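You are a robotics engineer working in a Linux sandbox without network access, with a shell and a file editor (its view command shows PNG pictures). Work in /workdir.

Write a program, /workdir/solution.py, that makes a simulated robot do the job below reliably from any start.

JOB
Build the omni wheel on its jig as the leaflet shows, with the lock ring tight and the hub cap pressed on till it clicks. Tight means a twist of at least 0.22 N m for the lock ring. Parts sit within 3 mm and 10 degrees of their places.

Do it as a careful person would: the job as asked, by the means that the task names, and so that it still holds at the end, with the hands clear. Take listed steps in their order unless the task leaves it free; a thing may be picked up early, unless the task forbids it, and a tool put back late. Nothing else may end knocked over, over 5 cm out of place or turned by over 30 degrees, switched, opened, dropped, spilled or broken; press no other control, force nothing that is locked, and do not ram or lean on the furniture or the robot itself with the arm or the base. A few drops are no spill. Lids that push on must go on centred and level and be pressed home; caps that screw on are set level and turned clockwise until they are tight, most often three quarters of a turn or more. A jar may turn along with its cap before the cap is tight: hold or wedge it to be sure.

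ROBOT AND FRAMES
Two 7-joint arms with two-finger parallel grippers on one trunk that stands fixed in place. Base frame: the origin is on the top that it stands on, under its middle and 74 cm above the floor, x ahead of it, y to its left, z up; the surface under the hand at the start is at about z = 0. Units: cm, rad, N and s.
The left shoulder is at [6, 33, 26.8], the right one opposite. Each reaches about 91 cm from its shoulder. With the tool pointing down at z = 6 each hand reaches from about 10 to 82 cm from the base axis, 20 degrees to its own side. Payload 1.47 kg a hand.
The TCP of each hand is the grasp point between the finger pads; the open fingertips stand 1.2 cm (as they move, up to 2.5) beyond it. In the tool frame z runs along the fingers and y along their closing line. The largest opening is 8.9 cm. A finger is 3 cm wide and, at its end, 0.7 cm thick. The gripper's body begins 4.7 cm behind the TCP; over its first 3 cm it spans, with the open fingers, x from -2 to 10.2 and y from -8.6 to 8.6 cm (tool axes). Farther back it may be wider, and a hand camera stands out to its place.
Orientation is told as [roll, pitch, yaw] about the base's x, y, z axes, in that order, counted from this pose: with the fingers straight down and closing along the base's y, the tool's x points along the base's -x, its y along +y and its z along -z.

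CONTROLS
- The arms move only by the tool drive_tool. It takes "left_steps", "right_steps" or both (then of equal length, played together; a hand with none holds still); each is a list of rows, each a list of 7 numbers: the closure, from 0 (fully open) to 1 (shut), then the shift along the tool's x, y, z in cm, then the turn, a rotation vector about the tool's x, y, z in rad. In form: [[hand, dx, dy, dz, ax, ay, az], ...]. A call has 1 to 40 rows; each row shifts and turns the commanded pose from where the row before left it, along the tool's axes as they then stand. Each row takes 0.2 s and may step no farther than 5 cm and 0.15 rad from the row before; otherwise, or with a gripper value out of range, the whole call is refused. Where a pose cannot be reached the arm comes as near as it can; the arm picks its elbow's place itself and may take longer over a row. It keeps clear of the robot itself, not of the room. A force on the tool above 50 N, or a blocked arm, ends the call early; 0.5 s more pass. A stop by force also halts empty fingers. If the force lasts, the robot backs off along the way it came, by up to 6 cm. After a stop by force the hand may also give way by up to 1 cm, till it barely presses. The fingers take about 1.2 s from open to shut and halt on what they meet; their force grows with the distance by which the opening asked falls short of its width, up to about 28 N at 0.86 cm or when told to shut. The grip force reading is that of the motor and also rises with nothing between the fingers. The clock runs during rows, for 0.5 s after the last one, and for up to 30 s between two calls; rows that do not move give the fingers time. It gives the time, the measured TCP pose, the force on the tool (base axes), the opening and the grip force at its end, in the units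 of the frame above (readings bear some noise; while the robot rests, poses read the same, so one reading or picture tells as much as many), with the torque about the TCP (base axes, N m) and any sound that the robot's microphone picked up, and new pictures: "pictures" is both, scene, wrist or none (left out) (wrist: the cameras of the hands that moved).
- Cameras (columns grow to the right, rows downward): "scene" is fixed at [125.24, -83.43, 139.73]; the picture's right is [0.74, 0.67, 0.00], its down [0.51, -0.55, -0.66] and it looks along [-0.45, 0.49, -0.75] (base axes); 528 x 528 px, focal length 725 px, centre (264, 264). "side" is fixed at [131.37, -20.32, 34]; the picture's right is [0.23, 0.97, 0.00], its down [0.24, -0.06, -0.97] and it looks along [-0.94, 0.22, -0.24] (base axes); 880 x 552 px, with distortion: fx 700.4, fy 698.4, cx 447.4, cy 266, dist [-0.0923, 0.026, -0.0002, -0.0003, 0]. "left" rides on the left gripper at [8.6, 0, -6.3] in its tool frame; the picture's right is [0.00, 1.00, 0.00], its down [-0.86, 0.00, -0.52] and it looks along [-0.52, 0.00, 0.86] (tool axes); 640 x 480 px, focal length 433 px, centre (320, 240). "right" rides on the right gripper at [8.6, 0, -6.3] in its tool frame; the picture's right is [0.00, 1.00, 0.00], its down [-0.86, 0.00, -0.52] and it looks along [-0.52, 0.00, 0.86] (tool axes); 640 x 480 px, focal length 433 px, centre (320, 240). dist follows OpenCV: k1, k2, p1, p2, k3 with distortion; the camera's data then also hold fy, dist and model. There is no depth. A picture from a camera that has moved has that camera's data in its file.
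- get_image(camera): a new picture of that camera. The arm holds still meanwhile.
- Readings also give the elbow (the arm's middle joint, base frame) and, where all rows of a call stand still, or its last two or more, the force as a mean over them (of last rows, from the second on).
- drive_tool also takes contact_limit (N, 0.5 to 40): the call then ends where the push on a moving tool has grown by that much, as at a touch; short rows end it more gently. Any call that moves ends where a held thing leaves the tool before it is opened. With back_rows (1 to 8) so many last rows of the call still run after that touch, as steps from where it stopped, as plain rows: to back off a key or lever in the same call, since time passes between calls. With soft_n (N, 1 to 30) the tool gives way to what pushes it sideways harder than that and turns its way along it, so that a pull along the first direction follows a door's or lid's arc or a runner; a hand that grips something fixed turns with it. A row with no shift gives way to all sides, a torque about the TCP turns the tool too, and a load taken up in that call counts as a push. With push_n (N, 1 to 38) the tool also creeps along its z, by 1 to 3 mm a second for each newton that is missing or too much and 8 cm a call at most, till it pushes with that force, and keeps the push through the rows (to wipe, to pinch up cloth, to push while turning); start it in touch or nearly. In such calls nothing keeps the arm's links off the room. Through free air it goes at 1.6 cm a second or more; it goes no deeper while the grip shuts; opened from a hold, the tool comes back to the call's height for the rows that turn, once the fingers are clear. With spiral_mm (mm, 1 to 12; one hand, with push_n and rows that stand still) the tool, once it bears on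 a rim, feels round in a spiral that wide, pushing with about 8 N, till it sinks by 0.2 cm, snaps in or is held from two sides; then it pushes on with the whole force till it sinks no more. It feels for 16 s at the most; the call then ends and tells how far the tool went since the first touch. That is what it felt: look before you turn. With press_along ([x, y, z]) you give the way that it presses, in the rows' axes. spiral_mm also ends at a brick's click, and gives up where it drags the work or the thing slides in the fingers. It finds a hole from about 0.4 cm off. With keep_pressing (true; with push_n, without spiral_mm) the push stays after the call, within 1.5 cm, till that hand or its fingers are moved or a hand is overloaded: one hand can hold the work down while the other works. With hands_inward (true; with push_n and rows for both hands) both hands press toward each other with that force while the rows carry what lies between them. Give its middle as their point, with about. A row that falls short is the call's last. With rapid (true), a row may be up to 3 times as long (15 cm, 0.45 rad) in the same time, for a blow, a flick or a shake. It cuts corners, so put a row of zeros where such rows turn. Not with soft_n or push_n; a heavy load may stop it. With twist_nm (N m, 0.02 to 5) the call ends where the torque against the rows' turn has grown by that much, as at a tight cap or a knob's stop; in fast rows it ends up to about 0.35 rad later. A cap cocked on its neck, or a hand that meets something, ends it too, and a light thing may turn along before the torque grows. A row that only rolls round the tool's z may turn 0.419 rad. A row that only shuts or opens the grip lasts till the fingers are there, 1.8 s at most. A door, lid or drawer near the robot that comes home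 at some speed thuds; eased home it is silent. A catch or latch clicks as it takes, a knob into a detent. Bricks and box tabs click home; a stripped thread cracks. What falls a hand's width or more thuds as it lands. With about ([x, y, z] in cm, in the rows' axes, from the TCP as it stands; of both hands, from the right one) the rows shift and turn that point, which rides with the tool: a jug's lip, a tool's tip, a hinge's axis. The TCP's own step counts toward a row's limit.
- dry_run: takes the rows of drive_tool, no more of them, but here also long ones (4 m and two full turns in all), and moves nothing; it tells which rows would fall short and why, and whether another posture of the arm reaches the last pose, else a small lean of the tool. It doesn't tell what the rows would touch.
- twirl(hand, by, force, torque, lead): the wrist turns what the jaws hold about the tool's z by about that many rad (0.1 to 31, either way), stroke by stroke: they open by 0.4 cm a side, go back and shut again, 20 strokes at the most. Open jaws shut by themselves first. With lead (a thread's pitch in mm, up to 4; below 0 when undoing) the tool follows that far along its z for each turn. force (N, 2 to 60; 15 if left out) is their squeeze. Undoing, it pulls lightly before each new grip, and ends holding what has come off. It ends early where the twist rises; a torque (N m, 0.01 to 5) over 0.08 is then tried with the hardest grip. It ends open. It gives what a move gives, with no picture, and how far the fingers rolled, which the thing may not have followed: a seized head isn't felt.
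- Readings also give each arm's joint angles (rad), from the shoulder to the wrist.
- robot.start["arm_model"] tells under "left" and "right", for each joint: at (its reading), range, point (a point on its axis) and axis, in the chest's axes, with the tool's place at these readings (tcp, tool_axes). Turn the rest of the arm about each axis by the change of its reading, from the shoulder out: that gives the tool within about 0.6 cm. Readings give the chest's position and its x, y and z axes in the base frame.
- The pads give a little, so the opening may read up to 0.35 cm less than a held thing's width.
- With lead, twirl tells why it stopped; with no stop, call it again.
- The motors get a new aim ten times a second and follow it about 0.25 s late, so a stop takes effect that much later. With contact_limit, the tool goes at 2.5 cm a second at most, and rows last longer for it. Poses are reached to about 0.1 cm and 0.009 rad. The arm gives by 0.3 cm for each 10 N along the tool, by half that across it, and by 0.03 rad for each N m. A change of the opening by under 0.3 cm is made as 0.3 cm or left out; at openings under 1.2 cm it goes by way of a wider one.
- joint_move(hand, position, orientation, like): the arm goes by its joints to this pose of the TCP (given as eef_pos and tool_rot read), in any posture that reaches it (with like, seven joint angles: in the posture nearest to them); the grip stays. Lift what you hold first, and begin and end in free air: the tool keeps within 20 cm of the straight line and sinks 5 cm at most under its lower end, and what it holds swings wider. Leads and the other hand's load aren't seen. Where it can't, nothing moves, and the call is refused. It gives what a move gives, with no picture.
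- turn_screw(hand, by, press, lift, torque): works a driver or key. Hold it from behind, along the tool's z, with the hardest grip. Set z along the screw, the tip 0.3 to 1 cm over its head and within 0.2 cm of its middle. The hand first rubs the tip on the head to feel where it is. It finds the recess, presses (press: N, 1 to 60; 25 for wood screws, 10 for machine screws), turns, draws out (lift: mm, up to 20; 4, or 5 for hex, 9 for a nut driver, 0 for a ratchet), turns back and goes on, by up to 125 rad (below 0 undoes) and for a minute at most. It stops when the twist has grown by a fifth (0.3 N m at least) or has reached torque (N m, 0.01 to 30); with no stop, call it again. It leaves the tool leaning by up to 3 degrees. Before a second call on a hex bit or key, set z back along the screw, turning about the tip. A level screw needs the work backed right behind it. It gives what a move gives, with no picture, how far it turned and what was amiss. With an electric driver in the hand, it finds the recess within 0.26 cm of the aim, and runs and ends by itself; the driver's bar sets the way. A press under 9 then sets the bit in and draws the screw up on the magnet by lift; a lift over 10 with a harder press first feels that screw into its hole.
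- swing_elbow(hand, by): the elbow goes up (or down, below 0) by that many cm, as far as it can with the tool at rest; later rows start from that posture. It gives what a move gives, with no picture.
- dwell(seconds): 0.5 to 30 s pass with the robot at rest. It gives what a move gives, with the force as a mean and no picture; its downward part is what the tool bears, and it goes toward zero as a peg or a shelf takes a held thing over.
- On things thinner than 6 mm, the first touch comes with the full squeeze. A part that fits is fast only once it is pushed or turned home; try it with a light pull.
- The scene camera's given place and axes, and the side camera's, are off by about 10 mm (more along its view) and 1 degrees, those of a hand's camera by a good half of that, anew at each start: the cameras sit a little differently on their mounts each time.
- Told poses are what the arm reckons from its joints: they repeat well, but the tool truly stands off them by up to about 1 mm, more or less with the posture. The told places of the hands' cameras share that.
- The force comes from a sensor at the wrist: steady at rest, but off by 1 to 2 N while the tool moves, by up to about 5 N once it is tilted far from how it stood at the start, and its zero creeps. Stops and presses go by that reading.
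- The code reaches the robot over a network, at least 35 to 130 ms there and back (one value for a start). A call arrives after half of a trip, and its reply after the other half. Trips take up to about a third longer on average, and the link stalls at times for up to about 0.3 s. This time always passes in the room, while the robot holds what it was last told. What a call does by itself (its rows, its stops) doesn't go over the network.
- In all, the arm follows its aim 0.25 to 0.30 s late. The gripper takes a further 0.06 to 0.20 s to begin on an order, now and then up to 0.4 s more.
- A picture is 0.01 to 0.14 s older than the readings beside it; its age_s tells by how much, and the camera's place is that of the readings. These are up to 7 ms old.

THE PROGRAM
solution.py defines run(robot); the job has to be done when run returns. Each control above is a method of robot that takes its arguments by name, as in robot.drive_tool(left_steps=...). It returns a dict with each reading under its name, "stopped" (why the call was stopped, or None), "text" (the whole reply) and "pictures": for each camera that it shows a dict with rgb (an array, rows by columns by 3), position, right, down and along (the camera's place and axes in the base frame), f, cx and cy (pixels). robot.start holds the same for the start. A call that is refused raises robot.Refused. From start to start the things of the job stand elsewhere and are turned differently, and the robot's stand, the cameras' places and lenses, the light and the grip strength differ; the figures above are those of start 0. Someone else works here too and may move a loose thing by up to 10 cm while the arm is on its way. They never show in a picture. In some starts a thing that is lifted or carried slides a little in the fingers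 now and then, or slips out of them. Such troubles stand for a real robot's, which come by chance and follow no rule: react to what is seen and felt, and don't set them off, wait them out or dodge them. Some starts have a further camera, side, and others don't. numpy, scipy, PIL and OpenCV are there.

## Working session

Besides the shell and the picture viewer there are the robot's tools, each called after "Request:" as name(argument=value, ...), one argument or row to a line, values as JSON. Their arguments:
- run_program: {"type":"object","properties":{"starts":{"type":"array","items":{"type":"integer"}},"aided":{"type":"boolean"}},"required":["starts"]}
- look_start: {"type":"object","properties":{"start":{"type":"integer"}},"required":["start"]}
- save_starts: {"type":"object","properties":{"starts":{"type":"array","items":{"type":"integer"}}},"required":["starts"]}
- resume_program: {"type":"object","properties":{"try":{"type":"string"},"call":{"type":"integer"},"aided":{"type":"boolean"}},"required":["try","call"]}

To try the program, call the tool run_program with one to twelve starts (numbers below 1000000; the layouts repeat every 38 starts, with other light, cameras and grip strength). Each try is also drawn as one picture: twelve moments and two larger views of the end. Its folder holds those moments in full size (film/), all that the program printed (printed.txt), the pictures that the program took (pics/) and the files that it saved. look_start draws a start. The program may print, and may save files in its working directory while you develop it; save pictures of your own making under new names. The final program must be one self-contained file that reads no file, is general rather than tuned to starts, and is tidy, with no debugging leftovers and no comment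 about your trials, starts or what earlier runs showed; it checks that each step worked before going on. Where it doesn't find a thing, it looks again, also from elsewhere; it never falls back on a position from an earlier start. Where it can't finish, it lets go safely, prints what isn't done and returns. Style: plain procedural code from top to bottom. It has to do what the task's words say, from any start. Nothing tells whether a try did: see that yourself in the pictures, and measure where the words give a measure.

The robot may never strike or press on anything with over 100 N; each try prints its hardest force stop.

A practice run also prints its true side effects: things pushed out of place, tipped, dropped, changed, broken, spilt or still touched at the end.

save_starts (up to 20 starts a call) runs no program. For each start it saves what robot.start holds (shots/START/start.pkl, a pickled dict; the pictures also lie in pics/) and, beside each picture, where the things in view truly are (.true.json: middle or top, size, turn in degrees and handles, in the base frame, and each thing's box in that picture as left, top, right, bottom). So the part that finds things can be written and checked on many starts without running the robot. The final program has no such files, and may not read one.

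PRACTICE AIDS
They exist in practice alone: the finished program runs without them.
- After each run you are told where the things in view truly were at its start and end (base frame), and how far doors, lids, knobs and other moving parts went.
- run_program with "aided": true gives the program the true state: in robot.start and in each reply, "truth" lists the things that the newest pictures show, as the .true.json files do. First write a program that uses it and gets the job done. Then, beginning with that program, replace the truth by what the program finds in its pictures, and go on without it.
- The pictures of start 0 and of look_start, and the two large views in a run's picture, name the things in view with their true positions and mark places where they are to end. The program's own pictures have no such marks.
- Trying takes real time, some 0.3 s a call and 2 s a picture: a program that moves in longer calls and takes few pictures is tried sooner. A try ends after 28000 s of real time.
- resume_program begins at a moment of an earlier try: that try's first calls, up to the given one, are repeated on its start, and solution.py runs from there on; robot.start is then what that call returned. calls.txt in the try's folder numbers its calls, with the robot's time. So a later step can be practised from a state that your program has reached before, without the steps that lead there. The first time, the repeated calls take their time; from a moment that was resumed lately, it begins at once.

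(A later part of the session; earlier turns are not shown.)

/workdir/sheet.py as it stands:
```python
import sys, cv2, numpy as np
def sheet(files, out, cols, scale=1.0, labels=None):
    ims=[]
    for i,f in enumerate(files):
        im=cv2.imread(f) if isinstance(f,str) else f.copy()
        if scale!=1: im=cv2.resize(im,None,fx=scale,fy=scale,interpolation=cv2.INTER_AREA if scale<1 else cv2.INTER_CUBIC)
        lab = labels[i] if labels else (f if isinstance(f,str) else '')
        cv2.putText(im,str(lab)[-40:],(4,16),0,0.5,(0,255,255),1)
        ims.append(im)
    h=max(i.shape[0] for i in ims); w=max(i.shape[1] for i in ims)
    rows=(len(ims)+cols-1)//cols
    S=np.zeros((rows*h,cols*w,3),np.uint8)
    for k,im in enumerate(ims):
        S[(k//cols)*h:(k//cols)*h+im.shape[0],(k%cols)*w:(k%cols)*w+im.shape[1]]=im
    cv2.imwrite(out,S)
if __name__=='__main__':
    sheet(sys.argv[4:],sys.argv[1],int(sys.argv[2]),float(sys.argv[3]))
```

```bash
cd /workdir; cat src/f_find.py
```

```text
# ---------------------------------------------------------------- finding things

SEEN = {kind: [] for kind in SHAPES}  # where things not yet built in were last seen: (score, pose); over 1 if from close by
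BUILT = {}  # name: (kind, pose) of the jig and of the parts on it
COMPASS = np.arange(12) * np.pi / 6
ABOUT = np.array([0, 0.3, -0.3, 0.6, -0.6])
ASKEW = 3.0  # the height noted for a part whose attitude is not known


def pieces(kind, pose, swell=1.0):
    return [apply(pose, piece * swell) for piece in SHAPES[kind]]


def screens_for(kind):
    """What may be mistaken for a loose part of this kind."""
    alike = {"hub": ("jig",), "grooved plate": ("jig",), "roller": ("roller",)}.get(kind, ())
    return [NOW["leaflet"]] + [piece for other, pose in BUILT.values() if other in alike for piece in pieces(other, pose, 1.1)]


def hiding(name=None):
    """What may hide a part: the leaflet and the wheel, save for the part of this name."""
    return [NOW["leaflet"]] + [piece for other, part in BUILT.items() if other != name for piece in pieces(*part, 1.03)]


def note(shot):
    """Brings what is known of the loose things up to date with a picture."""
    close = shot["name"] in HANDS
    eye = camera(shot)
    middle, reach = (shift(*(eye[:2, 3] + 20 * eye[:2, 2])), 20 + eye[2, 3]) if close else (shift(35, 0), 70)

    def in_view(pose):
        corners = apply(pose, oblong(2, 2, 0, 2))
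        return apart(pose, middle) < reach - 3 and visible(shot, corners[None], [NOW["leaflet"]]).all()

    for kind in SHAPES:
        if kind not in BUILT:
            level = shift(z=BOARD_TOP + ROLLER_R) if kind == "roller" else np.eye(4)
            new = [(score + close, pose) for score, pose in spot(shot, kind, level @ middle, reach, screens_for(kind)) if score > 0.45]
            if close:
                SEEN[kind] = new + [old for old in SEEN[kind] if not in_view(old[1]) and all(apart(old[1], p) > 3 for _, p in new)]
            else:
                SEEN[kind] += [one for one in new if all(apart(one[1], pose) > 4 for _, pose in SEEN[kind])]


def furnish(wanted=None, place=None, sure=1.65):
    """Enters what stands on the table as obstacles, except for the wanted part at its place."""
    for name in [name for name in ROOM if name[0] in ("loose", "built")]:
        del ROOM[name]
    for kind, sightings in SEEN.items():
        for i, (score, pose) in enumerate(sightings):
            if score > sure and not (kind == wanted and (kind != "roller" or apart(pose, place) < 2.2)):
                ROOM["loose", kind, i] = prism(pose, corners_of(kind), -0.5 if kind == "roller" else 0.0)
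    for name, (kind, pose) in BUILT.items():
        for top in {piece[:, 2].max() for piece in SHAPES[kind]} - {0.0}:
            ROOM["built", name, top] = prism(pose, np.vstack([piece for piece in SHAPES[kind] if piece[:, 2].max() == top]), 0.2)


def obstacles(group):
    return [name for name in ROOM if name[0] == group]


def fence(leaflet, margin):
    """Enters the leaflet and the wall behind it as obstacles."""
    NOW["leaflet"] = apply(leaflet, LEAFLET * (1.02 + 0.02 * margin))
    face = leaflet @ LEAFLET_FACE
    ROOM["leaflet"] = np.vstack([prism(leaflet, LEAFLET), np.r_[face[:3, 2], face[:3, 2] @ face[:3, 3]]]) + [0, 0, 0, margin]
    back, arms = leaflet[:3, 1], NOW["arms at start"]
    ROOM["wall"] = -np.array([np.r_[back, max(back @ leaflet[:3, 3] + 13.5 - margin, (arms[:, :3] @ back + arms[:, 3]).max() + 0.5)]])


def fixed_views():
    return [look(name) for name in NOW["robot"].start["pictures"] if name not in HANDS]


def turning_views():
    """Pictures all round from both hands, each raised and turned on the spot."""
    for hand in HANDS:
        with contextlib.suppress(Trouble):
            rise(hand, max(1.0, 36 - tool(hand)[2, 3]))
            for angle in np.copysign(1, roll(hand)) * np.array([2.5, 1.5, 0.5, -0.5, -1.5, -2.5]):
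                glide(hand, tool(hand) @ shift(yaw=angle - roll(hand)))
                yield look(hand)
    yield from fixed_views()


def find_leaflet(shots):
    """Fences the leaflet off if one of these pictures shows it; a picture from a hand counts for more."""
    found = [(shot["name"] in HANDS, score, pose) for shot in shots for score, pose in [spot_leaflet(shot)] if score > 0.42]
    if found:
        close, _, pose = max(found, key=lambda item: 0.2 * item[0] + item[1])
        fence(pose, 1.5 if close else 4.0)
        return close, pose


def wider_views(middle):
    """Further and further looks for something that was not found: from the fixed cameras, then from all over the table."""
    yield
    for shot in fixed_views():
        note(shot)
    yield
    spots = [shift(x, y) for x in (8, 30, 52, 76) for y in (-66, -44, -22, 0, 22, 44, 66)]
    for place in [middle] + sorted(spots, key=lambda place: apart(place, middle)):
        if min(gap_to(ROOM[name], place[None, :3, 3], 0) for name in ("wall", "leaflet")) > 0:
            hand = "left" if place[1, 3] > 0 else "right"
            furnish()
            outward = np.arctan2(place[1, 3] + 33 * SIDE[hand], place[0, 3] - 6)
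            shot = view(hand, place[:3, 3] * [1, 1, 0], 38, outward + np.array([0.7, -0.7, 1.4, -1.4, 2.2, -2.2, 3.1]))
            for shot in [shot] + fixed_views()[:1] if shot else []:
                note(shot)
            yield


def views_round(point, far):
    """Pictures of a point from three sides, by whichever hand gets there."""
    furnish()
    for hand in sorted(NOW["ready"], key=lambda hand: hand != NOW["busy"]):
        set_jaws(hand, OPEN)
        turns = np.copysign(1, roll(hand)) * np.array([2.0, 0.0, -2.0]) + DICE.uniform(-0.3, 0.3)
        shots = [view(hand, point, far, yaw + ABOUT) for yaw in heading(tool(hand) @ DOWN) + roll(hand) - turns]
        shots = [shot for shot in shots if shot]
        if len(shots) >= 2:
            return shots
    raise Trouble("no hand gets a look at it")


def resting(kind, pose):
    """Whether the part stands upright on the table, or a roller lies level on the table or its board."""
    levels = ROLLER_R + np.array([0, BOARD_TOP]) if kind == "roller" else np.zeros(1)
    return np.abs(pose[2, 3] - levels).min() < 0.35 and pose[2, 2] > (0.96 if kind == "hub cap" else 0.997)


def remember(kind, pose):
    """Notes a place at which the part is to be looked for first."""
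    if resting(kind, pose):
        pose = shift(*pose[:2, 3], pose[2, 3] * (kind == "roller"), heading(pose))
    SEEN[kind].append((4.0, pose))


def forget(kind, pose):
    SEEN[kind] = [(score, other) for score, other in SEEN[kind] if kind == "roller" and apart(other, pose) > 2.2]


def doubt(kind, place):
    """Marks what was seen at this place as perhaps lying askew, by raising it off the table."""
    SEEN[kind] = [(score, shift(*pose[:2, 3], ASKEW) if apart(pose, place) < 2.2 and resting(kind, pose) else pose)
                  for score, pose in SEEN[kind]]


def examine(kind, guess):
    """The pose, in any attitude, of a part that has fallen near the guess."""
    known = [("roller", pose) for score, pose in SEEN["roller"] if score > 1.65 and resting("roller", pose)]
    alike = screens_for(kind) + [piece for part in known if kind == "roller" for piece in pieces(*part, 1.2)]
    if kind == "hub":  # it shows well against the jig's black base
        alike.pop()
    first = point = np.r_[guess[:2, 3], 2.0]
    for _ in range(6):
        shots = views_round(point, 38 if point is first else 24)
        for shot in shots:
            note(shot)
        pose, share = search(shots, kind, point, alike, hiding()[1:])
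        if pose is None:
            break
        pose = shift(z=max(0.0, -lowest(kind, pose))) @ pose
        middle = apply(pose, middle_of(kind))
        if point is first or np.linalg.norm(middle - point) > 5:
            point = middle
        elif share < (0.45 if kind == "grooved plate" else 0.62):
            alike, point = alike + pieces(kind, pose, 1.3), first
        elif kind == "roller":
            return shift(*middle, heading(pose)) @ leaning(-np.arcsin(pose[2, 0]))
        elif kind == "hub cap" and not bore_shows(shots, pose):
            return fit(shots, kind, turned_over(kind, pose), freedom(kind, 0.5, 0.5, 0.1), hiding())[0]
        else:  # the ring and the grooved plate look alike from both sides
            upward = {"lock ring": guess[:3, 2] + [0, 0, 0.5], "grooved plate": np.array([0, 0, 1])}.get(kind, pose[:3, 2])
            return pose if pose[:3, 2] @ upward > 0 else turned_over(kind, pose)
    SEEN[kind].append((1.0, guess))
    raise Trouble("it is not to be seen there")


def places(kind):
    """Places where a thing may be, the likeliest first; a place counts for less each time that it is tried."""
    tried = []
    middle = next((pose for _, pose in SEEN[kind]), BUILT["jig"][1] if BUILT else shift(35, 0))
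    for _ in wider_views(middle):
        for _ in range(12):
            merit = [score - 0.5 * sum(apart(pose, old) < 3 for old in tried) for score, pose in SEEN[kind]]
            if max(merit, default=0) < 0.45:
                break
            tried.append(SEEN[kind].pop(int(np.argmax(merit)))[1])
            yield tried[-1]


def locate(shot, kind, guess):
    """The exact pose of a loose part near the guess, or None."""
    found = [(score - 0.02 * apart(pose, guess), pose) for score, pose in spot(shot, kind, guess, 13, screens_for(kind)) if score > 0.35]
    screens = hiding()
    for _, pose in sorted(found, key=lambda item: -item[0])[:2]:
        pose = snap(shot, kind, pose, 1.0, 0.08 if "plate" in kind else PERIOD[kind] / 2, screens)
        pose, share = fit([shot], kind, pose, freedom(kind, 1.0, 1.0 * (kind == "roller"), 0.0, 0.2), screens)
        if share > SURE[kind]:
            return pose


def calibrate(hand, jig):
    """Measures the jig from four sides, and with it how the hand's camera sits on its mount."""
    outward = np.arctan2(jig[1, 3] + 33 * SIDE[hand], jig[0, 3] - 6)
    shots, sense = [], -np.copysign(1, roll(hand))
    for turn, ahead, aside, far in ((0.8, 3, 5, 21), (2.3, -2, -5, 25), (-2.3, 3, -5, 20), (-0.8, -2, 5, 23)):
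        yaw = outward + sense * turn
        shot = view(hand, apply(shift(*jig[:2, 3], 0, yaw), (ahead, aside, 0)), far, yaw + ABOUT)
        if shot:
            shots.append(shot)
    if len(shots) >= 3:
        pose, share = fit(shots, "jig", jig, [1, 1, 0.02, 0.004, 0.004, 0.1], spans=(24, 18, 12, 8, 5, 3, 2.5), mount=True)
        if share > SURE["jig"]:
            for shot in shots:
                note(shot)
            NOW["ready"].append(hand)
            return shift(*pose[:3, 3], heading(pose))
    MOUNT[hand] = np.zeros(6)


def survey(robot):
    """Finds the leaflet and the jig, and makes the hands' cameras exact."""
    NOW.update(robot=robot, reading=robot.start, heard="", busy=None, ready=[])
    for hand in HANDS:
        NOW[hand] = {"closure": 0.0, "load": None, "aim": tool(hand), "setbacks": 0}
        ROOM[hand] = prism(shift(6, -33 * SIDE[hand]), turned([(6.6, 1.3)]))
    NOW["arms at start"] = np.vstack([standing(hand) for hand in HANDS])
    shots = [shot_of(robot.start, name) for name in robot.start["pictures"]]
    leaflet = find_leaflet(shots) or next(filter(None, (find_leaflet([shot]) for shot in turning_views())), None)
    if not leaflet:
        raise Trouble("the leaflet is nowhere to be seen")
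    for shot in sorted(shots, key=lambda shot: shot["name"] != "scene"):
        note(shot)
    for guess in places("jig"):
        hands = sorted(HANDS, key=lambda hand: abs(apart(guess, shift(6, -33 * SIDE[hand])) - 45))
        shot = view(hands[0], guess[:3, 3], 32, sorted(COMPASS, key=lambda yaw: abs(wrap(yaw - heading(tool(hands[0]) @ DOWN)))))
        found = spot(shot, "jig", guess, 12, [NOW["leaflet"]]) if shot else []
        jig = calibrate(hands[0], found[0][1]) if found and found[0][0] > 0.6 else None
        if jig is not None:
            break
    else:
        raise Trouble("the jig is nowhere to be seen")
    BUILT["jig"], SEEN["jig"], NOW["origin"] = ("jig", jig), [], jig
    furnish()
    face = leaflet[1] @ LEAFLET_FACE
    shot = view(hands[0], apply(face, (0, 3, 12)), 28, heading(face) + np.pi / 2 + ABOUT)
    find_leaflet([shot] if shot else [])
    calibrate(hands[1], jig)
```

```bash
cd /workdir; sed -n 1,290p src/g_job.py
```

```text
# ---------------------------------------------------------------- handling parts

PARTS = {"hub": 1, "grooved plate": 1, "roller": 6, "cover plate": 1, "lock ring": 1, "hub cap": 1}
# width in the fingers, opening round it, height of the fingertips over the part's origin, turn of the tool against the part
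GRIP = {"hub": (2.8, 5.4, 1.6, np.pi / 6), "grooved plate": (6.8, 8.2, 0.15, np.pi / 2), "roller": (2.67, 4.0, -0.3, 0.0),
        "cover plate": (4.28, 6.0, 0.55, 0.0), "lock ring": (4.55, 6.2, 0.25, 0.0), "hub cap": (2.76, 4.5, 0.4, 0.0)}
ROUND = {"hub": (4.38, 0.6), "lock ring": (4.55, 0.56), "hub cap": (2.76, 0.56)}  # width and height of the band that is gripped after a fall
PLATE_BY_RIM = (4.8, 6.2, 0.3, np.pi / 2)  # leaning fingers reach the rim round the plate's hole with their corners
# heights of the part's origin where it first meets the wheel and where it is home, and the part that it is aimed by
SEAT = {"hub": (JIG_POST, JIG_SEAT, "jig"), "grooved plate": (8.1, 3.7, "hub"), "roller": (5.3, 4.3, "grooved plate"),
        "cover plate": (8.1, 4.6, "grooved plate"), "lock ring": (8.1, 6.9, "cover plate"), "hub cap": (8.1, 8.0, "lock ring")}
HOME = {"lock ring": 6.0, "hub cap": 7.4}
STRUCK = {"grooved plate": "hub", "roller": "roller", "cover plate": "roller"}  # what a part may knock loose as it falls
PITCH = 0.15
TWIST = 0.35  # N m, safely above the 0.22 that counts as tight
ROLLER_DROP = 0.7  # the spokes keep the fingers from going lower
HOVER = 9.0
DIRECT = {"hub": 0.35, "grooved plate": 0.0, "roller": 0.45, "cover plate": 0.25, "lock ring": 0.0, "hub cap": 0.25}  # greatest lean for building


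def grip_of(kind, tilt):
    return PLATE_BY_RIM if kind == "grooved plate" and tilt else GRIP[kind]


def holds(kind, tilt):
    """Poses of the tool, in the part's frame, that grip it with the fingers leaning by this much."""
    width, _, tips, first = grip_of(kind, tilt)
    corner = 1.5 * np.sign(tilt)
    middling = np.clip(0.45 / np.tan(2 * abs(tilt) + 1e-6), -0.3, 1.2)  # keeps the line of contact well inside the pads
    lean = shift(x=-np.sign(tilt) * middling) @ leaning(tilt) @ shift(x=corner, z=-tip_reach(width))
    step = SIXTH if kind == "cover plate" else PERIOD[kind] or np.pi / 6
    return [shift(z=tips, yaw=first + yaw) @ DOWN @ lean for yaw in np.arange(0, 2 * np.pi - 0.01, step)]


def upright_lean(load):
    """The lean of the tool at which a load so held stands upright."""
    return np.arctan2(load[0, 2], -load[2, 2])


def righting_holds(kind, pose):
    """Holds on a round part in any attitude, with the closing line level, so that leaning the tool turns the part upright."""
    width, height = ROUND[kind]
    centre, axis = apply(pose, (0, 0, height)), pose[:3, 2]
    room = centre[2] - lowest(kind, pose) - 0.12
    deep = np.clip(room - 0.3, 0.3, 0.6)
    for yaw in COMPASS if abs(axis[2]) > 0.97 else np.arctan2(axis[1], axis[0]) + np.array([0, np.pi]):
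        for lean in (0.0, 0.25, -0.25, 0.5, -0.5, 0.75, 1.05):
            aside = np.sign(lean) * np.clip(1.5 - (room - deep * np.cos(lean)) / max(abs(np.sin(lean)), 0.01), -0.3, 1.25)
            hold = np.linalg.inv(pose) @ shift(*centre, yaw) @ DOWN @ leaning(lean) @ shift(x=aside, z=deep - tip_reach(width))
            needed = upright_lean(np.linalg.inv(hold))
            left = abs(needed - np.clip(needed, -0.5, 1.05))
            yield 8 * max(left - 0.45, 0) + 6 * (left > 1.7) + 2 * abs(lean), (width, width + 1.7), [hold], False


def grips(kind, pose):
    """The ways to take a part, the best first: (cost, width and opening, holds, whether it can be built in so held)."""
    if kind in ROUND and not resting(kind, pose):
        return sorted(righting_holds(kind, pose), key=lambda grip: grip[0])
    tilts = (0.0, 0.1, -0.1, 0.2, -0.2, 0.3, -0.3, 0.4, -0.4, 0.5, -0.5, 0.6, -0.6, 0.75, -0.75, 0.9, 1.05)
    return [(8 * abs(tilt), grip_of(kind, tilt)[:2], holds(kind, tilt), abs(tilt) <= DIRECT[kind] and resting(kind, pose))
            for tilt in tilts if kind != "grooved plate" or not 0 < abs(tilt) < 0.45]


def seats(kind):
    """The poses at which the part may be let go on the wheel."""
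    _, height, under = SEAT[kind]
    base = BUILT[under][1]
    if kind == "roller":
        weight = np.exp(1j * SIXTH * np.arange(6))  # the loose plate tips if its load is more lopsided than one roller
        lopsided = np.abs(weight + sum(weight[k] for k in range(6) if ("roller", k) in BUILT))
        empty = [k for k in range(6) if ("roller", k) not in BUILT]
        empty = [k for k in empty if lopsided[k] < 1.1] or empty
        return [bay(k) @ shift(z=ROLLER_DROP, yaw=turn) for k in empty for turn in (0, np.pi)]
    return [shift(*base[:2, 3], height, heading(base) + yaw) for yaw in np.arange(0, 2 * np.pi - 0.01, PERIOD[kind] or np.pi / 12)]


def bay(k):
    plate = BUILT["grooved plate"][1]
    return shift(*plate[:2, 3], SEAT["roller"][1], heading(plate) + k * SIXTH) @ shift(x=ROLLER_ORBIT, yaw=np.pi / 2)


def way_down(hand, kind, hold, targets, height, ignore):
    """The easiest of these targets to bring a part down to from this far above: (cost, postures, target)."""
    extra = hand_balls(GRIP[kind][0] + 1.0, (kind, np.linalg.inv(hold)))
    options = [(*posture(hand, [shift(z=z) @ target @ hold for z in (height, height / 2, 0)], extra, ignore, -0.5), target)
               for target in targets]
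    return min(options, key=lambda option: option[0])


def way_to_seat(hand, kind, hold):
    top = SEAT[kind][0] + (6 if kind in ("hub", "roller") else 4)
    return way_down(hand, kind, hold, seats(kind), top - seats(kind)[0][2, 3], obstacles("built"))


def plan_grip(kind, pose, variety):
    """The best way to take the part: (hand, hold, width and opening, postures, whether it can go straight on to the wheel).

    With variety, ways that cost up to so much more get their chance too.
    """
    furnish(kind, pose)
    back = frame(HOVER / 2 * (np.eye(3) if kind in ROUND else pose)[:3, 2]) @ pose
    passes = [[], obstacles("loose")]
    if not resting(kind, pose):
        low = [name for name in obstacles("built") if ROOM[name][-1, 3] < apply(pose, middle_of(kind))[2]]
        passes = [low, low + passes[1], [name for name in obstacles("built") if name[1] != "hub"] + low + passes[1]]
    best = (np.inf, None)
    for ignore in passes:
        for price, jaws, options, buildable in grips(kind, pose):
            for hand in NOW["ready"] if price < best[0] else ():
                ways = [(*posture(hand, [at @ hold for at in (shift(z=HOVER / 2) @ back, back, pose)], hand_balls(jaws[1]), ignore, -0.6), hold)
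                        for hold in options]
                cost, postures, hold = min(ways, key=lambda way: way[0] + DICE.uniform(0, variety))
                if postures is not None:
                    onward = min(way_to_seat(hand, kind, hold)[0], 9) if buildable else 9 * resting(kind, pose)
                    cost += price + onward + DICE.uniform(0, variety) + (hand != NOW["busy"]) + NOW[hand]["setbacks"]
                    best = min(best, (cost, (hand, hold, jaws, postures, onward < 9)), key=lambda option: option[0])
        if best[1]:
            NOW["busy"] = best[1][0]
            return best[1]
    raise Trouble("no hand reaches it")


def take(kind, guess, variety):
    """Looks at the part, grips it and lifts it. Gives the hand and whether it can go straight on to the wheel."""
    hand, _, (_, wide), postures, _ = plan_grip(kind, guess, variety)
    set_jaws(hand, wide)
    travel(hand, postures)
    first = look(hand)
    note(first)
    pose = locate(first, kind, guess)
    if pose is None:
        raise Trouble("it is not where it seemed to be")
    hand, hold, (width, wide), postures, direct = plan_grip(kind, pose, variety)
    set_jaws(hand, wide)
    travel(hand, postures)
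    glide(hand, shift(z=4.5) @ pose @ hold)
    second = look(hand)
    screens = hiding()
    pose, _ = fit([first, second], kind, pose, freedom(kind, 1.0, 1.0, 0.0, 0.2), screens, (14, 9, 5, 3, 2.5))
    for level in np.array([0.0, BOARD_TOP]) + ROLLER_R * (kind == "roller"):
        if abs(pose[2, 3] - level) < 0.4:
            pose = shift(z=level - pose[2, 3]) @ pose
    pose, share = fit([second], kind, pose, freedom(kind, 1.0, 0.0, 0.0, 0.2), screens, (12, 8, 5, 3, 2.5))
    if share < SURE[kind]:
        note(second)
        raise Trouble("it has been moved")
    goal = pose @ hold
    glide(hand, shift(z=4.5) @ goal)
    if glide(hand, goal, contact_limit=5) and tool(hand)[2, 3] > goal[2, 3] + 0.3:
        raise Trouble("the fingers met something")
    set_jaws(hand, width - 1.3)
    shot = look(hand)
    pose, share = fit([shot], kind, pose, freedom(kind, 0.5, 0.0, 0.0, 0.1), screens, (12, 8, 5, 3, 2.5))
    if abs(opening(hand) - width) > 0.35 or share < 0.8 * SURE[kind]:
        raise Trouble("the grip is not right")
    forget(kind, pose)
    NOW[hand]["load"] = (kind, np.linalg.inv(tool(hand)) @ pose)
    NOW[hand]["gripped"] = (NOW[hand]["load"][1], seen_in_hand(hand, shot)[0])
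    NOW["origin"] = pose
    rise(hand, HOVER)
    return hand, direct


def seen_in_hand(hand, shot):
    """The load's pose in the tool's frame as the picture shows it, and how well it shows; it can move only along the pads."""
    kind, load = NOW[hand]["load"]
    slack = [0.5, 0.05, 0.5, 0.01, 0.2, 0.01]
    tries = [fit([shot], kind, tool(hand) @ load, slack, (), spans, about=tool(hand)) for spans in ((5, 3, 2.5), (30, 20, 12, 6, 3, 2.5))]
    pose, share = max(tries, key=lambda found: found[1])
    return np.linalg.inv(tool(hand)) @ pose, share


def check_load(hand, shot):
    """Corrects the load's pose by what it has slid since it was gripped; gives the tool's pose in the part's frame.

    A picture tells little along the line of sight, so a change along it counts as a slide downward as far as it can.
    """
    kind, (load, before) = NOW[hand]["load"][0], NOW[hand]["gripped"]
    after, share = seen_in_hand(hand, shot)
    if share < 0.7 * SURE[kind]:
        raise Trouble("it has shifted in the fingers")
    change = between(before, after)
    sight = apply(np.linalg.inv(before), EYE[:3, 3])
    sight /= np.linalg.norm(sight)
    change[:3] -= sight * np.clip(change[:2] @ sight[:2] / (sight[:2] @ sight[:2]), -0.35, 0.35)
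    change[3:] *= np.linalg.norm(change[3:]) > (0.1 if kind == "roller" else 0.05)
    NOW[hand]["load"] = (kind, load @ nudge(change))
    return np.linalg.inv(load @ nudge(change))


def load_at(hand):
    return tool(hand) @ NOW[hand]["load"][1]


def let_go(hand, height):
    kind, pose = NOW[hand]["load"][0], load_at(hand)
    set_jaws(hand, opening(hand) + (0.75 if kind == "roller" else 1.1))
    NOW[hand]["load"] = None
    rise(hand, height)
    return pose


def put_down(hand):
    """Lowers the held part till it stands and lets go of it."""
    kind = NOW[hand]["load"][0]
    for height, pace, force in ((1.5, 0.5, 4), (-0.4, 0.2, 3)):
        if glide(hand, shift(z=height - lowest(kind, load_at(hand))) @ tool(hand), pace=pace, contact_limit=force):
            break
    remember(kind, let_go(hand, HOVER))


def free_spots(kind, here):
    """Free spots between things that are known to stand on the table, the handiest first."""
    furnish(sure=0.7)
    jig = BUILT["jig"][1]
    marks = [NOW["origin"], jig, shift(14, -33), shift(14, 33)] + [pose for seen in SEEN.values() for score, pose in seen if score > 1.8]
    spots = DICE.dirichlet(np.full(len(marks), 1.5 / len(marks)), 600) @ np.array([mark[:3, 3] for mark in marks])
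    spots[:, 2] = 0.5
    gaps = [gap_to(faces, spots[:, None], 0) - 4 * (name in ("leaflet", *HANDS)) for name, faces in ROOM.items()]
    spare = np.min(gaps + [np.linalg.norm(spots, axis=1) - 12], 0) - np.linalg.norm(corners_of(kind)[:, :2], axis=1).max()
    cost = np.linalg.norm(spots - jig[:3, 3], axis=1) + 0.3 * np.linalg.norm(spots - here[:3, 3], axis=1) + 8 * np.maximum(4 - spare, 0)
    furnish()
    chosen = []
    for i in np.argsort(cost):
        if spare[i] > 0.8 and all(np.linalg.norm(spots[i, :2] - other) > 2.5 for other in chosen):
            chosen.append(spots[i, :2])
    return chosen[:40]


def set_aside(hand):
    """Stands the held part, as nearly upright as may be, on a free spot from which a hand can bring it to the wheel."""
    kind, load = NOW[hand]["load"]
    hold, plain = np.linalg.inv(load), holds(kind, 0.0)[0]
    lean = upright_lean(load)
    if abs(lean - np.clip(lean, -0.5, 1.05)) > 1.8:  # it can't even be stood on its edge, so it is laid down flat
        lean = wrap(lean + np.pi)
    spots = free_spots(kind, load_at(hand))
    builders = [other for other in NOW["ready"] if way_to_seat(other, kind, plain)[0] < 5]
    for lean in dict.fromkeys(np.clip(lean, [-0.75, -0.5, -0.3], [1.05, 0.85, 0.6])):
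        rest = DOWN @ leaning(lean) @ load
        rest[:3, 3] = 0
        fingers = apply(rest @ hold, np.vstack(finger_shapes(opening(hand))))
        rest[2, 3] = -min(lowest(kind, rest), fingers[:, 2].min())
        for x, y in spots:
            cost, postures, target = way_down(hand, kind, hold, [shift(x, y, 0, yaw) @ rest for yaw in COMPASS], HOVER, ())
            uprights = [shift(x, y, ROLLER_R * (kind == "roller"), heading(target) + yaw) for yaw in (0, np.pi)]
            if cost < 3 + 3 * abs(lean) and any(way_down(other, kind, plain, uprights, HOVER, ())[0] < 3.5 for other in builders):
                travel(hand, postures)
                glide(hand, shift(z=3.8) @ target @ hold)
                return put_down(hand)
    raise Trouble("there is no free spot for it")


def retrieve(kind, guess, variety):
    """Finds a part that has fallen or lies askew and, unless it stands well on the table, stands it there."""
    pose = examine(kind, guess)
    forget(kind, pose)
    remember(kind, pose)
    if resting(kind, pose):
        return
    hand, hold, (width, wide), postures, _ = plan_grip(kind, pose, variety)
    ROOM["loose", kind] = prism(pose, corners_of(kind))
    set_jaws(hand, wide)
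    travel(hand, postures)
    if glide(hand, tool_at(hand, postures[1]), contact_limit=5):
        raise Trouble("the fingers met something")
    glide(hand, pose @ hold, contact_limit=5)
    set_jaws(hand, width - 1.3)
    if abs(opening(hand) - width) > 0.4:
        raise Trouble("the grip is not right")
    forget(kind, pose)
    NOW[hand]["load"] = (kind, np.linalg.inv(tool(hand)) @ pose)
    hold, axis = np.linalg.inv(NOW[hand]["load"][1]), BUILT["hub" if "hub" in BUILT else "jig"][1]
    if apart(pose, axis) < 1.2 and pose[2, 2] > 0.7 and kind != "roller":  # cocked, it would draw the hub up with it
        glide(hand, shift(*axis[:2, 3], pose[2, 3] + 0.4, heading(pose)) @ hold, contact_limit=8)
    elif "plate" in kind and pose[2, 2] < 0.7:
        glide(hand, pose @ shift(z=1.5) @ hold, contact_limit=8)
    if glide(hand, shift(z=HOVER + 1) @ tool(hand), contact_limit=12):
        remember(kind, let_go(hand, 3))
        raise Trouble("it is caught on something")
    set_aside(hand)


# ---------------------------------------------------------------- building

def remeasure(shots, name, extra=()):
    """Measures a part on the jig anew; the hub and the plates have some play and may have turned."""
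    kind, pose = BUILT[name]
```

```bash
cd /workdir; sed -n 290,545p src/g_job.py
```

```text
    kind, pose = BUILT[name]
    screens = hiding(name) + list(extra)
    best = (0.6 * SURE[kind], pose)
    for turn in (0.0, 0.06, -0.06, 0.12, -0.12) if PERIOD[kind] == SIXTH else (0.0,):
        found, share = fit(shots, kind, pose @ shift(yaw=turn), freedom(kind, 0.3, 0.0, 0.0, 0.1), screens, (7, 4, 3, 2.5))
        if share > best[0] and apart(found, pose) < 0.35:
            best = (share + 0.05, found)
    BUILT[name] = (kind, best[1])
    for k in range(6):
        if ("roller", k) in BUILT:
            BUILT["roller", k] = ("roller", bay(k))


def go_over_seat(hand, kind, hold):
    furnish()
    _, postures, seat = way_to_seat(hand, kind, hold)
    if postures is None:
        raise Blocked("the hand can't reach the seat")
    travel(hand, postures)
    return seat


def bring(hand):
    """Carries the held part to its seat and lowers it till it stands. Gives the seat."""
    kind, load = NOW[hand]["load"]
    mouth, height, under = SEAT[kind]
    seat = go_over_seat(hand, kind, np.linalg.inv(load))
    for _ in range(3):
        shot = look(hand)
        hold = check_load(hand, shot)
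        remeasure([shot], under, pieces(kind, load_at(hand), 1.05))
        seat = min(seats(kind), key=lambda other: np.linalg.norm(between(seat, other)))
        above = shift(z=mouth + 0.7 - seat[2, 3]) @ seat
        glide(hand, above @ hold)
        hold = check_load(hand, look(hand))
        glide(hand, above @ hold)
        if kind == "roller":
            glide(hand, seat @ hold, pace=0.3, contact_limit=4)
        else:
            glide(hand, shift(z=-0.4) @ seat @ hold, pace=0.25, contact_limit=4)
            if load_at(hand)[2, 3] > height + 0.45:
                press(hand, 6, spiral_mm=4)
        if kind == "lock ring" and load_at(hand)[2, 3] < height - 0.3:
            NOW[hand]["load"] = (kind, turned_over(kind, NOW[hand]["load"][1]))
            raise Trouble("the thread doesn't take it this way up")
        if load_at(hand)[2, 3] < seat[2, 3] + (0.2 if kind == "roller" else 0.45):
            return seat
        rise(hand, mouth + 4 - load_at(hand)[2, 3])
    raise Trouble("it doesn't go on")


def press(hand, force, **options):
    down = tool(hand)[:3, :3].T @ [0, 0, -1]
    drive(hand, [[NOW[hand]["closure"]] + [0.0] * 6] * 6, push_n=force, press_along=down.tolist(), **options)


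def judge(shots, name, kind, seat):
    """Where the pictures show the part near its seat (None if they don't), and whether it is home."""
    slack = freedom(kind, 0.5, 0.5, 0.1 * (kind != "hub cap"), 0.1)  # the cap is too round to show a lean
    pose, share = fit(shots, kind, seat, slack, hiding(name), (12, 7, 4, 3, 2.5))
    if share < 0.6 * SURE[kind]:
        return None, False
    off = between(seat, pose)
    return pose, np.linalg.norm(off[:2]) < 0.35 and off[2] + 1.5 * np.linalg.norm(off[3:5]) < 0.3 and abs(off[5]) < 0.2


def inspect(kind):
    """Looks over the wheel from three sides and notes which parts of this kind are home, and which lie askew on it."""
    _, height, under = SEAT[kind]
    height = HOME.get(kind, height)
    shots = views_round((*BUILT[under][1][:2, 3], height + 1), 20)
    if kind == "roller":
        remeasure(shots, under)
    base = BUILT[under][1]
    spots = {(kind, k): bay(k) for k in range(6)} if kind == "roller" else {kind: shift(*base[:2, 3], height, heading(base))}
    for name, seat in spots.items():
        pose, home = judge(shots, name, kind, seat)
        was_home = BUILT.pop(name, None)
        if home:
            BUILT[name] = (kind, seat if kind == "roller" else shift(*pose[:2, 3], height, heading(pose)))
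        elif was_home or pose is not None:
            remember(kind, seat)


def screw_on(hand, seat):
    """Runs the lock ring down in long strokes and tightens it; tells whether it came tight."""
    width, hold = GRIP["lock ring"][0], holds("lock ring", 0.0)[0]
    set_jaws(hand, width + 1.2)
    if not NOW[hand]["load"]:
        seat = go_over_seat(hand, "lock ring", hold)
        glide(hand, seat @ hold)
    NOW[hand]["load"] = None
    rolls = np.linspace(-2.8, 2.8, 15)
    sweep = np.c_[np.tile(joints(hand)[:6], (len(rolls), 1)), SIDE[hand] * rolls]
    make_room(hand, sweep)
    barred = rolls[leeway(hand, sweep, hand_balls(width + 1.2), obstacles("built")) < 0.3]
    first = barred[barred < roll(hand)].max(initial=-3.2) + 0.4
    last = barred[barred > roll(hand)].min(initial=3.2) - 0.4

    def roll_to(angle, **options):
        turn = angle - roll(hand)
        steps = int(abs(turn) / 0.4) + 1
        rows = [[NOW[hand]["closure"], 0, 0, 0, 0, 0, turn / steps] for _ in range(steps)]
        lead = PITCH * turn / (2 * np.pi) if options else 0.0
        rows.insert(steps // 2, [NOW[hand]["closure"], 0, 0, lead, 0, 0, 0])
        NOW[hand]["aim"] = NOW[hand]["aim"] @ shift(z=lead, yaw=turn)
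        return drive(hand, rows, **options)

    def new_grip(angle):
        set_jaws(hand, width + 1.2)
        roll_to(angle)
        glide(hand, shift(*seat[:2, 3], HOME["lock ring"] + 0.15, heading(NOW[hand]["aim"] @ DOWN)) @ hold)

    left = 2 * np.pi * ((seat[2, 3] - HOME["lock ring"]) / PITCH - 0.6)
    while left > 0.1 and last - first > 1:
        new_grip(first)
        set_jaws(hand, width - 1.3)
        if roll_to(min(last, first + left), twist_nm=0.2):
            break
        left -= last - first
    for _ in range(8):
        new_grip((first + last) / 2)
        stopped = order("twirl", hand=hand, by=6.3, force=20, torque=TWIST, lead=10 * PITCH)
        if "rose to the torque" in str(stopped):
            break
    set_jaws(hand, width + 1.6)
    rise(hand, 6)
    return "rose to the torque" in str(stopped)


def tighten(hand, seat):
    """Screws the lock ring on. Once it has been turned it is never pulled at, for the whole wheel would come with it."""
    for _ in range(3):
        try:
            if screw_on(hand, seat):
                inspect("lock ring")
                if count("lock ring"):
                    return
        except Trouble as trouble:
            print(f"lock ring: {trouble}")
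            recover()
    raise Trouble("the lock ring doesn't come tight on its seat")


def press_on(hand, seat):
    """Presses the hub cap home, in the fingers first and then, if it hasn't clicked, with their tips."""
    for force in (10, 16):
        if "snap" not in NOW["heard"]:
            press(hand, force)
    let_go(hand, 6)
    if "snap" not in NOW["heard"]:
        set_jaws(hand, 0.0)
        tips = shift(*seat[:2, 3], seat[2, 3] + CAP_HIGH + tip_reach(0.0), heading(tool(hand) @ DOWN)) @ DOWN
        glide(hand, shift(z=1.0) @ tips)
        glide(hand, shift(z=-1.0) @ tips, pace=0.25, contact_limit=4)
        press(hand, 30)
        rise(hand, 6)
    if "snap" in NOW["heard"]:
        BUILT["hub cap"] = ("hub cap", shift(*seat[:2, 3], HOME["hub cap"]))


def build_in(hand):
    """Puts the held part on its seat and gives the seat. The lock ring stays in the fingers, to be screwed on."""
    kind, NOW["heard"] = NOW[hand]["load"][0], ""
    seat = bring(hand)
    if kind == "hub cap":
        press_on(hand, seat)
    elif kind != "lock ring":
        let_go(hand, 6)
    return seat


def recover():
    """Leaves both hands empty and above the things on the table."""
    for hand in HANDS:
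        for step in (set_aside, put_down):
            if NOW[hand]["load"] and opening(hand) > OPEN * (1 - NOW[hand]["closure"]) + 0.6:
                with contextlib.suppress(Trouble):
                    rise(hand, max(0.1, 10 - load_at(hand)[2, 3]))
                    step(hand)
        if NOW[hand]["load"]:
            remember(NOW[hand]["load"][0], frame((*load_at(hand)[:2, 3], ASKEW), load_at(hand)[:3, :3]))
            NOW[hand]["load"] = None
            order("dwell", seconds=2)
        if tool(hand)[2, 3] < 11:
            with contextlib.suppress(Trouble):
                set_jaws(hand, min(OPEN, opening(hand) + 1))
                rise(hand, 13 - tool(hand)[2, 3])


def count(kind):
    return sum(other == kind for other, _ in BUILT.values())


def due():
    """The kinds of part that are still to go on, in their order."""
    return [kind for kind, number in PARTS.items() if count(kind) < number]


def mount(kind):
    """Fetches one part of this kind and builds it in, trying again where a step fails."""
    before = count(kind)
    for hand in HANDS:
        NOW[hand]["setbacks"] = 0
    for attempt, guess in zip(range(24), places(kind)):
        direct, seat = False, None
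        try:
            if resting(kind, guess):
                hand, direct = take(kind, guess, 0.3 * attempt)
                if direct:
                    seat = build_in(hand)
                else:
                    set_aside(hand)
            else:
                retrieve(kind, guess, 0.3 * attempt)
                if kind in STRUCK:
                    inspect(STRUCK[kind])
        except Trouble as trouble:
            print(f"{kind}: {trouble}")
            if isinstance(trouble, Blocked):
                NOW[NOW["busy"]]["setbacks"] += 5
            else:
                doubt(kind, guess)
            recover()
        if kind == "lock ring" and seat is not None:
            tighten(hand, seat)
        elif kind != "lock ring" and direct and count(kind) == before:
            inspect(kind)
        if count(kind) > before:
            SEEN[kind] = [(score, pose) for score, pose in SEEN[kind] if kind == "roller" and resting(kind, pose)]
        elif seat is not None:
            print(f"{kind}: it isn't home")
            remember(kind, seat)
        if count(kind) > before or due()[0] != kind:
            return
    raise Trouble(f"the {kind} could not be put on")


def run(robot):
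    try:
        survey(robot)
        for _ in range(3 * sum(PARTS.values())):
            if due():
                mount(due()[0])
    except Trouble as trouble:
        print(f"Stopped: {trouble}.")
    recover()
    for hand in HANDS:
        if tool(hand)[2, 3] < 20:
            with contextlib.suppress(Trouble):
                rise(hand, 22 - tool(hand)[2, 3])
    print(f"Not put on: {', '.join(due())}." if due() else "The wheel is built.")
```

```bash
cd /workdir; cat devrun.py; cat dev.py; cat x_slip.py
```

```text
import glob,pickle,json,sys,traceback,time as _time
for _f in sorted(glob.glob(globals().get('SRC','/workdir/src')+'/*.py')): exec(compile(open(_f).read(),_f,'exec'))
np.set_printoptions(precision=2,suppress=True,linewidth=170)
_JM=[]; _N=[0,0]; _T0=_time.time()
def V(p): return between(np.eye(4),p)
def P4(p): return '(%.2f %.2f %.2f y%.1f t%.1f)'%(*p[:3,3],np.degrees(heading(p)),np.degrees(np.arccos(np.clip(abs(p[2,2]),0,1))))
_LOG=open('log.txt','w')
def log(*a): _print(f'[{_N[1]} t={NOW["reading"]["clock"]:.0f} r={_time.time()-_T0:.0f}]',*a,flush=True,file=_LOG)
_print=print
def print(*a,**k): _print(f'[{_N[1]}]',*a,**k); log('!!',*a)
_look=look; _order=order; _fit=fit
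def look(name):
    s=_look(name); _N[0]+=1; s['n']=_N[0]
    d={k:v for k,v in s.items() if k not in('rgb','depth')}
    d['rgb']=cv2.imencode('.png',s['rgb'])[1]; d['hid']=cv2.imencode('.png',s['depth'])[1]
    d['reading']={k:v for k,v in NOW['reading'].items() if k!='pictures'}; d['mount']=MOUNT[s['name']].copy(); d['call']=_N[1]
    d['state']=dict(SEEN=SEEN,BUILT=BUILT,ROOM=ROOM,MOUNT=MOUNT,NOW={k:v for k,v in NOW.items() if k not in('robot','reading')})
    pickle.dump(d,open(f's{_N[0]:03d}.pkl','wb')); return s
def order(control,**a):
    _N[1]+=1
    if control=='joint_move':
        h=a['hand']; rec=dict(n=_N[1],hand=h,q0=joints(h),q1=np.array(a['like']),other=joints(OTHER[h]),w=opening(h),load=NOW[h]['load'],room=dict(ROOM),ok=True); _JM.append(rec)
    try: return _order(control,**a)
    except Trouble as e:
        if 'refused' in str(e):
            _N[1]-=1
            if control=='joint_move': rec['ok']=False; log('refused',h,rec['q0'],rec['q1'],rec['other'])
        raise
    finally:
        r=NOW['reading']
        if control!='get_image':
            t=[l for l in r['text'].split('chest axes')[-1].split('\n')[1:]+r['text'].split('right_elbow')[-1].split('chest position')[0].split('\n')[1:] if l and 'joints allow' not in l and 'stops so far' not in l]
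            h=a.get('hand') or ('left' if 'left_steps' in a else 'right')
            if t or 'push_n' in a: log('   ',control,{k:v for k,v in a.items() if k in('push_n','twist_nm','spiral_mm','contact_limit')},P4(tool(h)),'F',r[h+'_wrist_force'],'T',r[h+'_ft_torque'],' | '.join(t).replace('the force on the tool changed by as much as was asked','touch').split('; the commanded')[0][:200])
def truth(name): return [t for t in NOW['reading'].get('truth',[]) if t['name']=={'hub':'wheel hub'}.get(name,name)]
def fit(shots,kind,pose,slack,*a,**k):
    p,sh=_fit(shots,kind,pose,slack,*a,**k); T=truth(kind); o=''
    if T:
        t=min(T,key=lambda t:np.hypot(t['centre'][0]-p[0,3],t['centre'][1]-p[1,3])); z=t['centre'][2] if kind=='roller' else t['foot_top_z'][0]
        o='  err %.2f %.2f %.2f'%(p[0,3]-t['centre'][0],p[1,3]-t['centre'][1],p[2,3]-z)+(' yaw %.0f'%np.degrees(wrap(heading(p)-np.radians(t['yaw']),PERIOD[kind]/(1+(kind=='roller')))) if PERIOD[kind] else '')+(' tilt %s'%t['tilt'] if t['tilt'] not in(0,90) else '')
    if sys._getframe(1).f_code.co_name!='polish': log('  fit',sys._getframe(1).f_code.co_name,kind,[s.get('n') for s in shots],P4(p),'%.2f'%sh,o,MOUNT[shots[0]['name']]*[1,1,1,57,57,57] if k.get('mount') else '')
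    return p,sh
def _wrap(name,show):
    f=globals()[name]
    def g(*a,**k):
        r=f(*a,**k); log(name,show(r,*a)); return r
    globals()[name]=g
_wrap('plan_grip',lambda r,kind,pose,*a:f'{kind} {P4(pose)} {r[0]} lean {upright_lean(np.linalg.inv(r[1])):.2f} direct {r[4]} q {r[3][-1]}')
def TR(kind,p):
    m=apply(p,middle_of(kind)); T=sorted(truth(kind),key=lambda t:np.linalg.norm(m-t['centre']))
    return f"mid {m} tilt {np.degrees(np.arccos(np.clip(p[2,2],-1,1))):.0f} truth {[(t['centre'],t['tilt']) for t in T[:1]]}"
_wrap('hunt',lambda r,s,v,k,*a:f'{k} {r[0]:.2f} {TR(k,r[1])}')
_wrap('polish',lambda r,s,k,*a:f'{k} {[x["n"] for x in s]} {r[1]:.2f} {TR(k,r[0])}')
_wrap('examine',lambda r,k,*a:f'{k} {TR(k,r)}')
_wrap('let_go',lambda r,h,*a:f'{P4(r)} up {r[2,2]:.2f} tool {P4(tool(h))}')
_wrap('fence',lambda r,p,d:f'{P4(p)} {d}')
_wrap('check_load',lambda r,h,s:f'{between(NOW[h]["gripped"][0],NOW[h]["load"][1])} w {opening(h)}')
_wrap('bring',lambda r,h:f'{P4(r)} part {P4(tool(h)@NOW[h]["load"][1])} q {joints(h)}')
_wrap('mount',lambda r,k:f'=========== {k} done')
_wrap('judge',lambda r,s,n,k,seat:f'{n} {r[1]} {None if r[0] is None else between(seat,r[0])}')
_run=run
def run(robot):
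    try: _run(robot)
    except Exception: traceback.print_exc(file=sys.stdout)
    log('end'); pickle.dump(_JM,open('jm.pkl','wb'))
import glob,pickle,json
for _f in sorted(glob.glob('/workdir/src/*.py')): exec(compile(open(_f).read(),_f,'exec'))
from sheet import sheet
np.set_printoptions(precision=3,suppress=True,linewidth=170)
def old_shot(pic,hand,width=8.88):
    cam=frame(pic['position'],Rotation.from_matrix(np.c_[pic['right'],pic['down'],pic['along']]).as_matrix())
    s=dict(rgb=pic['rgb'],camera=cam,hand=hand,focal=np.array([pic['f'],pic.get('fy',pic['f'])]),centre=np.array([pic['cx'],pic['cy']])-.5,dist=pic.get('dist',[0,0]))
    s['hidden']=np.zeros(pic['rgb'].shape[:2],np.uint8)
    if hand: s['hidden'][320:,:175]=1; s['hidden'][320:,480:]=1
    return s
def overlay(shot,items,sc=2,half=None,screens=(),gam=.7):
    im=cv2.resize(((shot['rgb'][:,:,::-1]/255.)**gam*280).clip(0,255).astype(np.uint8),None,fx=sc,fy=sc,interpolation=cv2.INTER_CUBIC)
    for kind,pose in items:
        p,n,t,f=edges(shot,kind,pose,2.5,screens)
        if len(p)==0: continue
        uv=project(shot,apply(pose,p))
        for a,b,ok in zip(uv,t,f):
            cv2.circle(im,tuple((((a+.5)*sc-.5)*16).astype(int)),14,(0,255,255) if ok and np.linalg.norm(a-b)<1.2 else (255,0,255),-1,cv2.LINE_AA,4)
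    if half:
        u,v=(project(shot,apply(items[0][1],[[0,0,1.]]))[0]*sc); im=cv2.getRectSubPix(im,(int(2*half*sc),)*2,(float(u),float(v)))
    return im
def load(run,n):
    d=pickle.load(open(f"/workdir/runs/{run}/s{n:03d}.pkl",'rb'))
    d.setdefault('name',d.get('hand') or 'side'); d['hand']=d['name']; d['rgb']=cv2.imdecode(d['rgb'],1); d['depth']=cv2.imdecode(d['hid'],0)
    if d['depth'].max()<=1: d['depth']=(1-d['depth'])*255
    return d
def tool_of(d,h=None):
    h=h or d['hand']; r=d['reading']
    return frame(r[h+'_eef_pos'],Rotation.from_euler('xyz',r[h+'_tool_rot']).as_matrix())@DOWN
def start(n):
    st=pickle.load(open(f'/workdir/shots/{n}/start.pkl','rb')); NOW['reading']=st
    for h in HANDS: NOW[h]={'closure':0,'load':None}
    for h in MOUNT: MOUNT[h]=np.zeros(6)
    return st
def things(n):
    T={}
    for f in glob.glob(f'/workdir/shots/{n}/pics/*.true.json'):
        for t in json.load(open(f))['things']: T[(t['name'],tuple(t['centre']))]=t
    return list(T.values())
def restore(d):
    st=d['state']
    for k in('SEEN','BUILT','ROOM','MOUNT'): globals()[k].clear(); globals()[k].update(st[k])
    NOW.update(st['NOW']); NOW['reading']=d['reading']
V=lambda p:between(np.eye(4),p)
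def P4(p): return '(%.2f %.2f %.2f y%.1f t%.1f)'%(*p[:3,3],np.degrees(heading(p)),np.degrees(np.arccos(np.clip(abs(p[2,2]),0,1))))
def tp(d,kind,near=None):
    T=[t for t in d['reading'].get('truth',[]) if t['name']=={'hub':'wheel hub'}.get(kind,kind)]
    if not T: return None
    t=min(T,key=lambda t:np.hypot(t['centre'][0]-near[0],t['centre'][1]-near[1])) if near is not None else T[0]
    return shift(*t['centre'][:2],t['centre'][2] if kind=='roller' else t['foot_top_z'][0],np.radians(t['yaw']+90*(kind=='roller')))
_bring2=bring; _mount2=mount; _DONE=set(); _D={}
def _dice():
    if not _D:
        s=NOW['robot'].start; _D['d']=np.random.default_rng(SALT+int(abs(s['left_eef_pos'][0]*1000+s['right_eef_pos'][1]*77)))
        d=_D['d']; _D['lie']=d.uniform()<LIE; _D['kinds']={k for k,p in CHANCE.items() if d.uniform()<p and not (k=='lock ring' and _D['lie'])}; _D['roller']=d.integers(6)
    return _D['d']
def bring(hand):
    kind=NOW[hand]['load'][0]; dice=_dice()
    if kind in _DONE or kind not in _D['kinds'] or kind=='roller' and count(kind)!=_D['roller']: return _bring2(hand)
    _DONE.add(kind); furnish(); hold=np.linalg.inv(NOW[hand]['load'][1])
    for k in range(60):
        a=dice.uniform(0,6.28); r=dice.uniform(0,0.8) if dice.uniform()<0.3 else dice.uniform(1,9)
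        aim=BUILT['jig'][1][:2,3]+r*np.array([np.cos(a),np.sin(a)])
        target=shift(*aim,dice.uniform(9.5,12),dice.uniform(0,6.28))
        fast=r>1 and dice.uniform()<0.4; way=dice.uniform(0,6.28); step=np.array([np.cos(way),np.sin(way),0])*(2.5 if fast else 0.05)
        c,q=posture(hand,[shift(*(step*j))@target@hold for j in (-3,0,1)],hand_balls(8,NOW[hand]['load']),(),0)
        if q is not None and c<3: break
    else: return _bring2(hand)
    travel(hand,q)
    s=tool(hand)[:3,:3].T@step; c=max(0.0,1-(opening(hand)+1.5)/OPEN)
    rows=[[NOW[hand]['closure'] if j<0 else c,*map(float,s),0,0,0] for j in range(4)]
    NOW[hand]['closure']=c
    with contextlib.suppress(Trouble): drive(hand,rows)
    NOW[hand]['aim']=tool(hand); order('dwell',seconds=1)
    raise Trouble('INJECTED r=%.1f fast=%s'%(r,fast))
def mount(kind):
    _dice()
    if kind=='lock ring' and _D['lie'] and 'lie' not in _DONE and SEEN[kind]:
        _DONE.add('lie'); p=max(SEEN[kind],key=lambda s:s[0])[1]; remember(kind,turned_over(kind,p)); print('LIE')
    return _mount2(kind)
SALT=0; LIE=0.35; CHANCE={'hub':0.8,'grooved plate':0.9,'roller':0.3,'cover plate':0.8,'lock ring':0.8,'hub cap':0.6}
```

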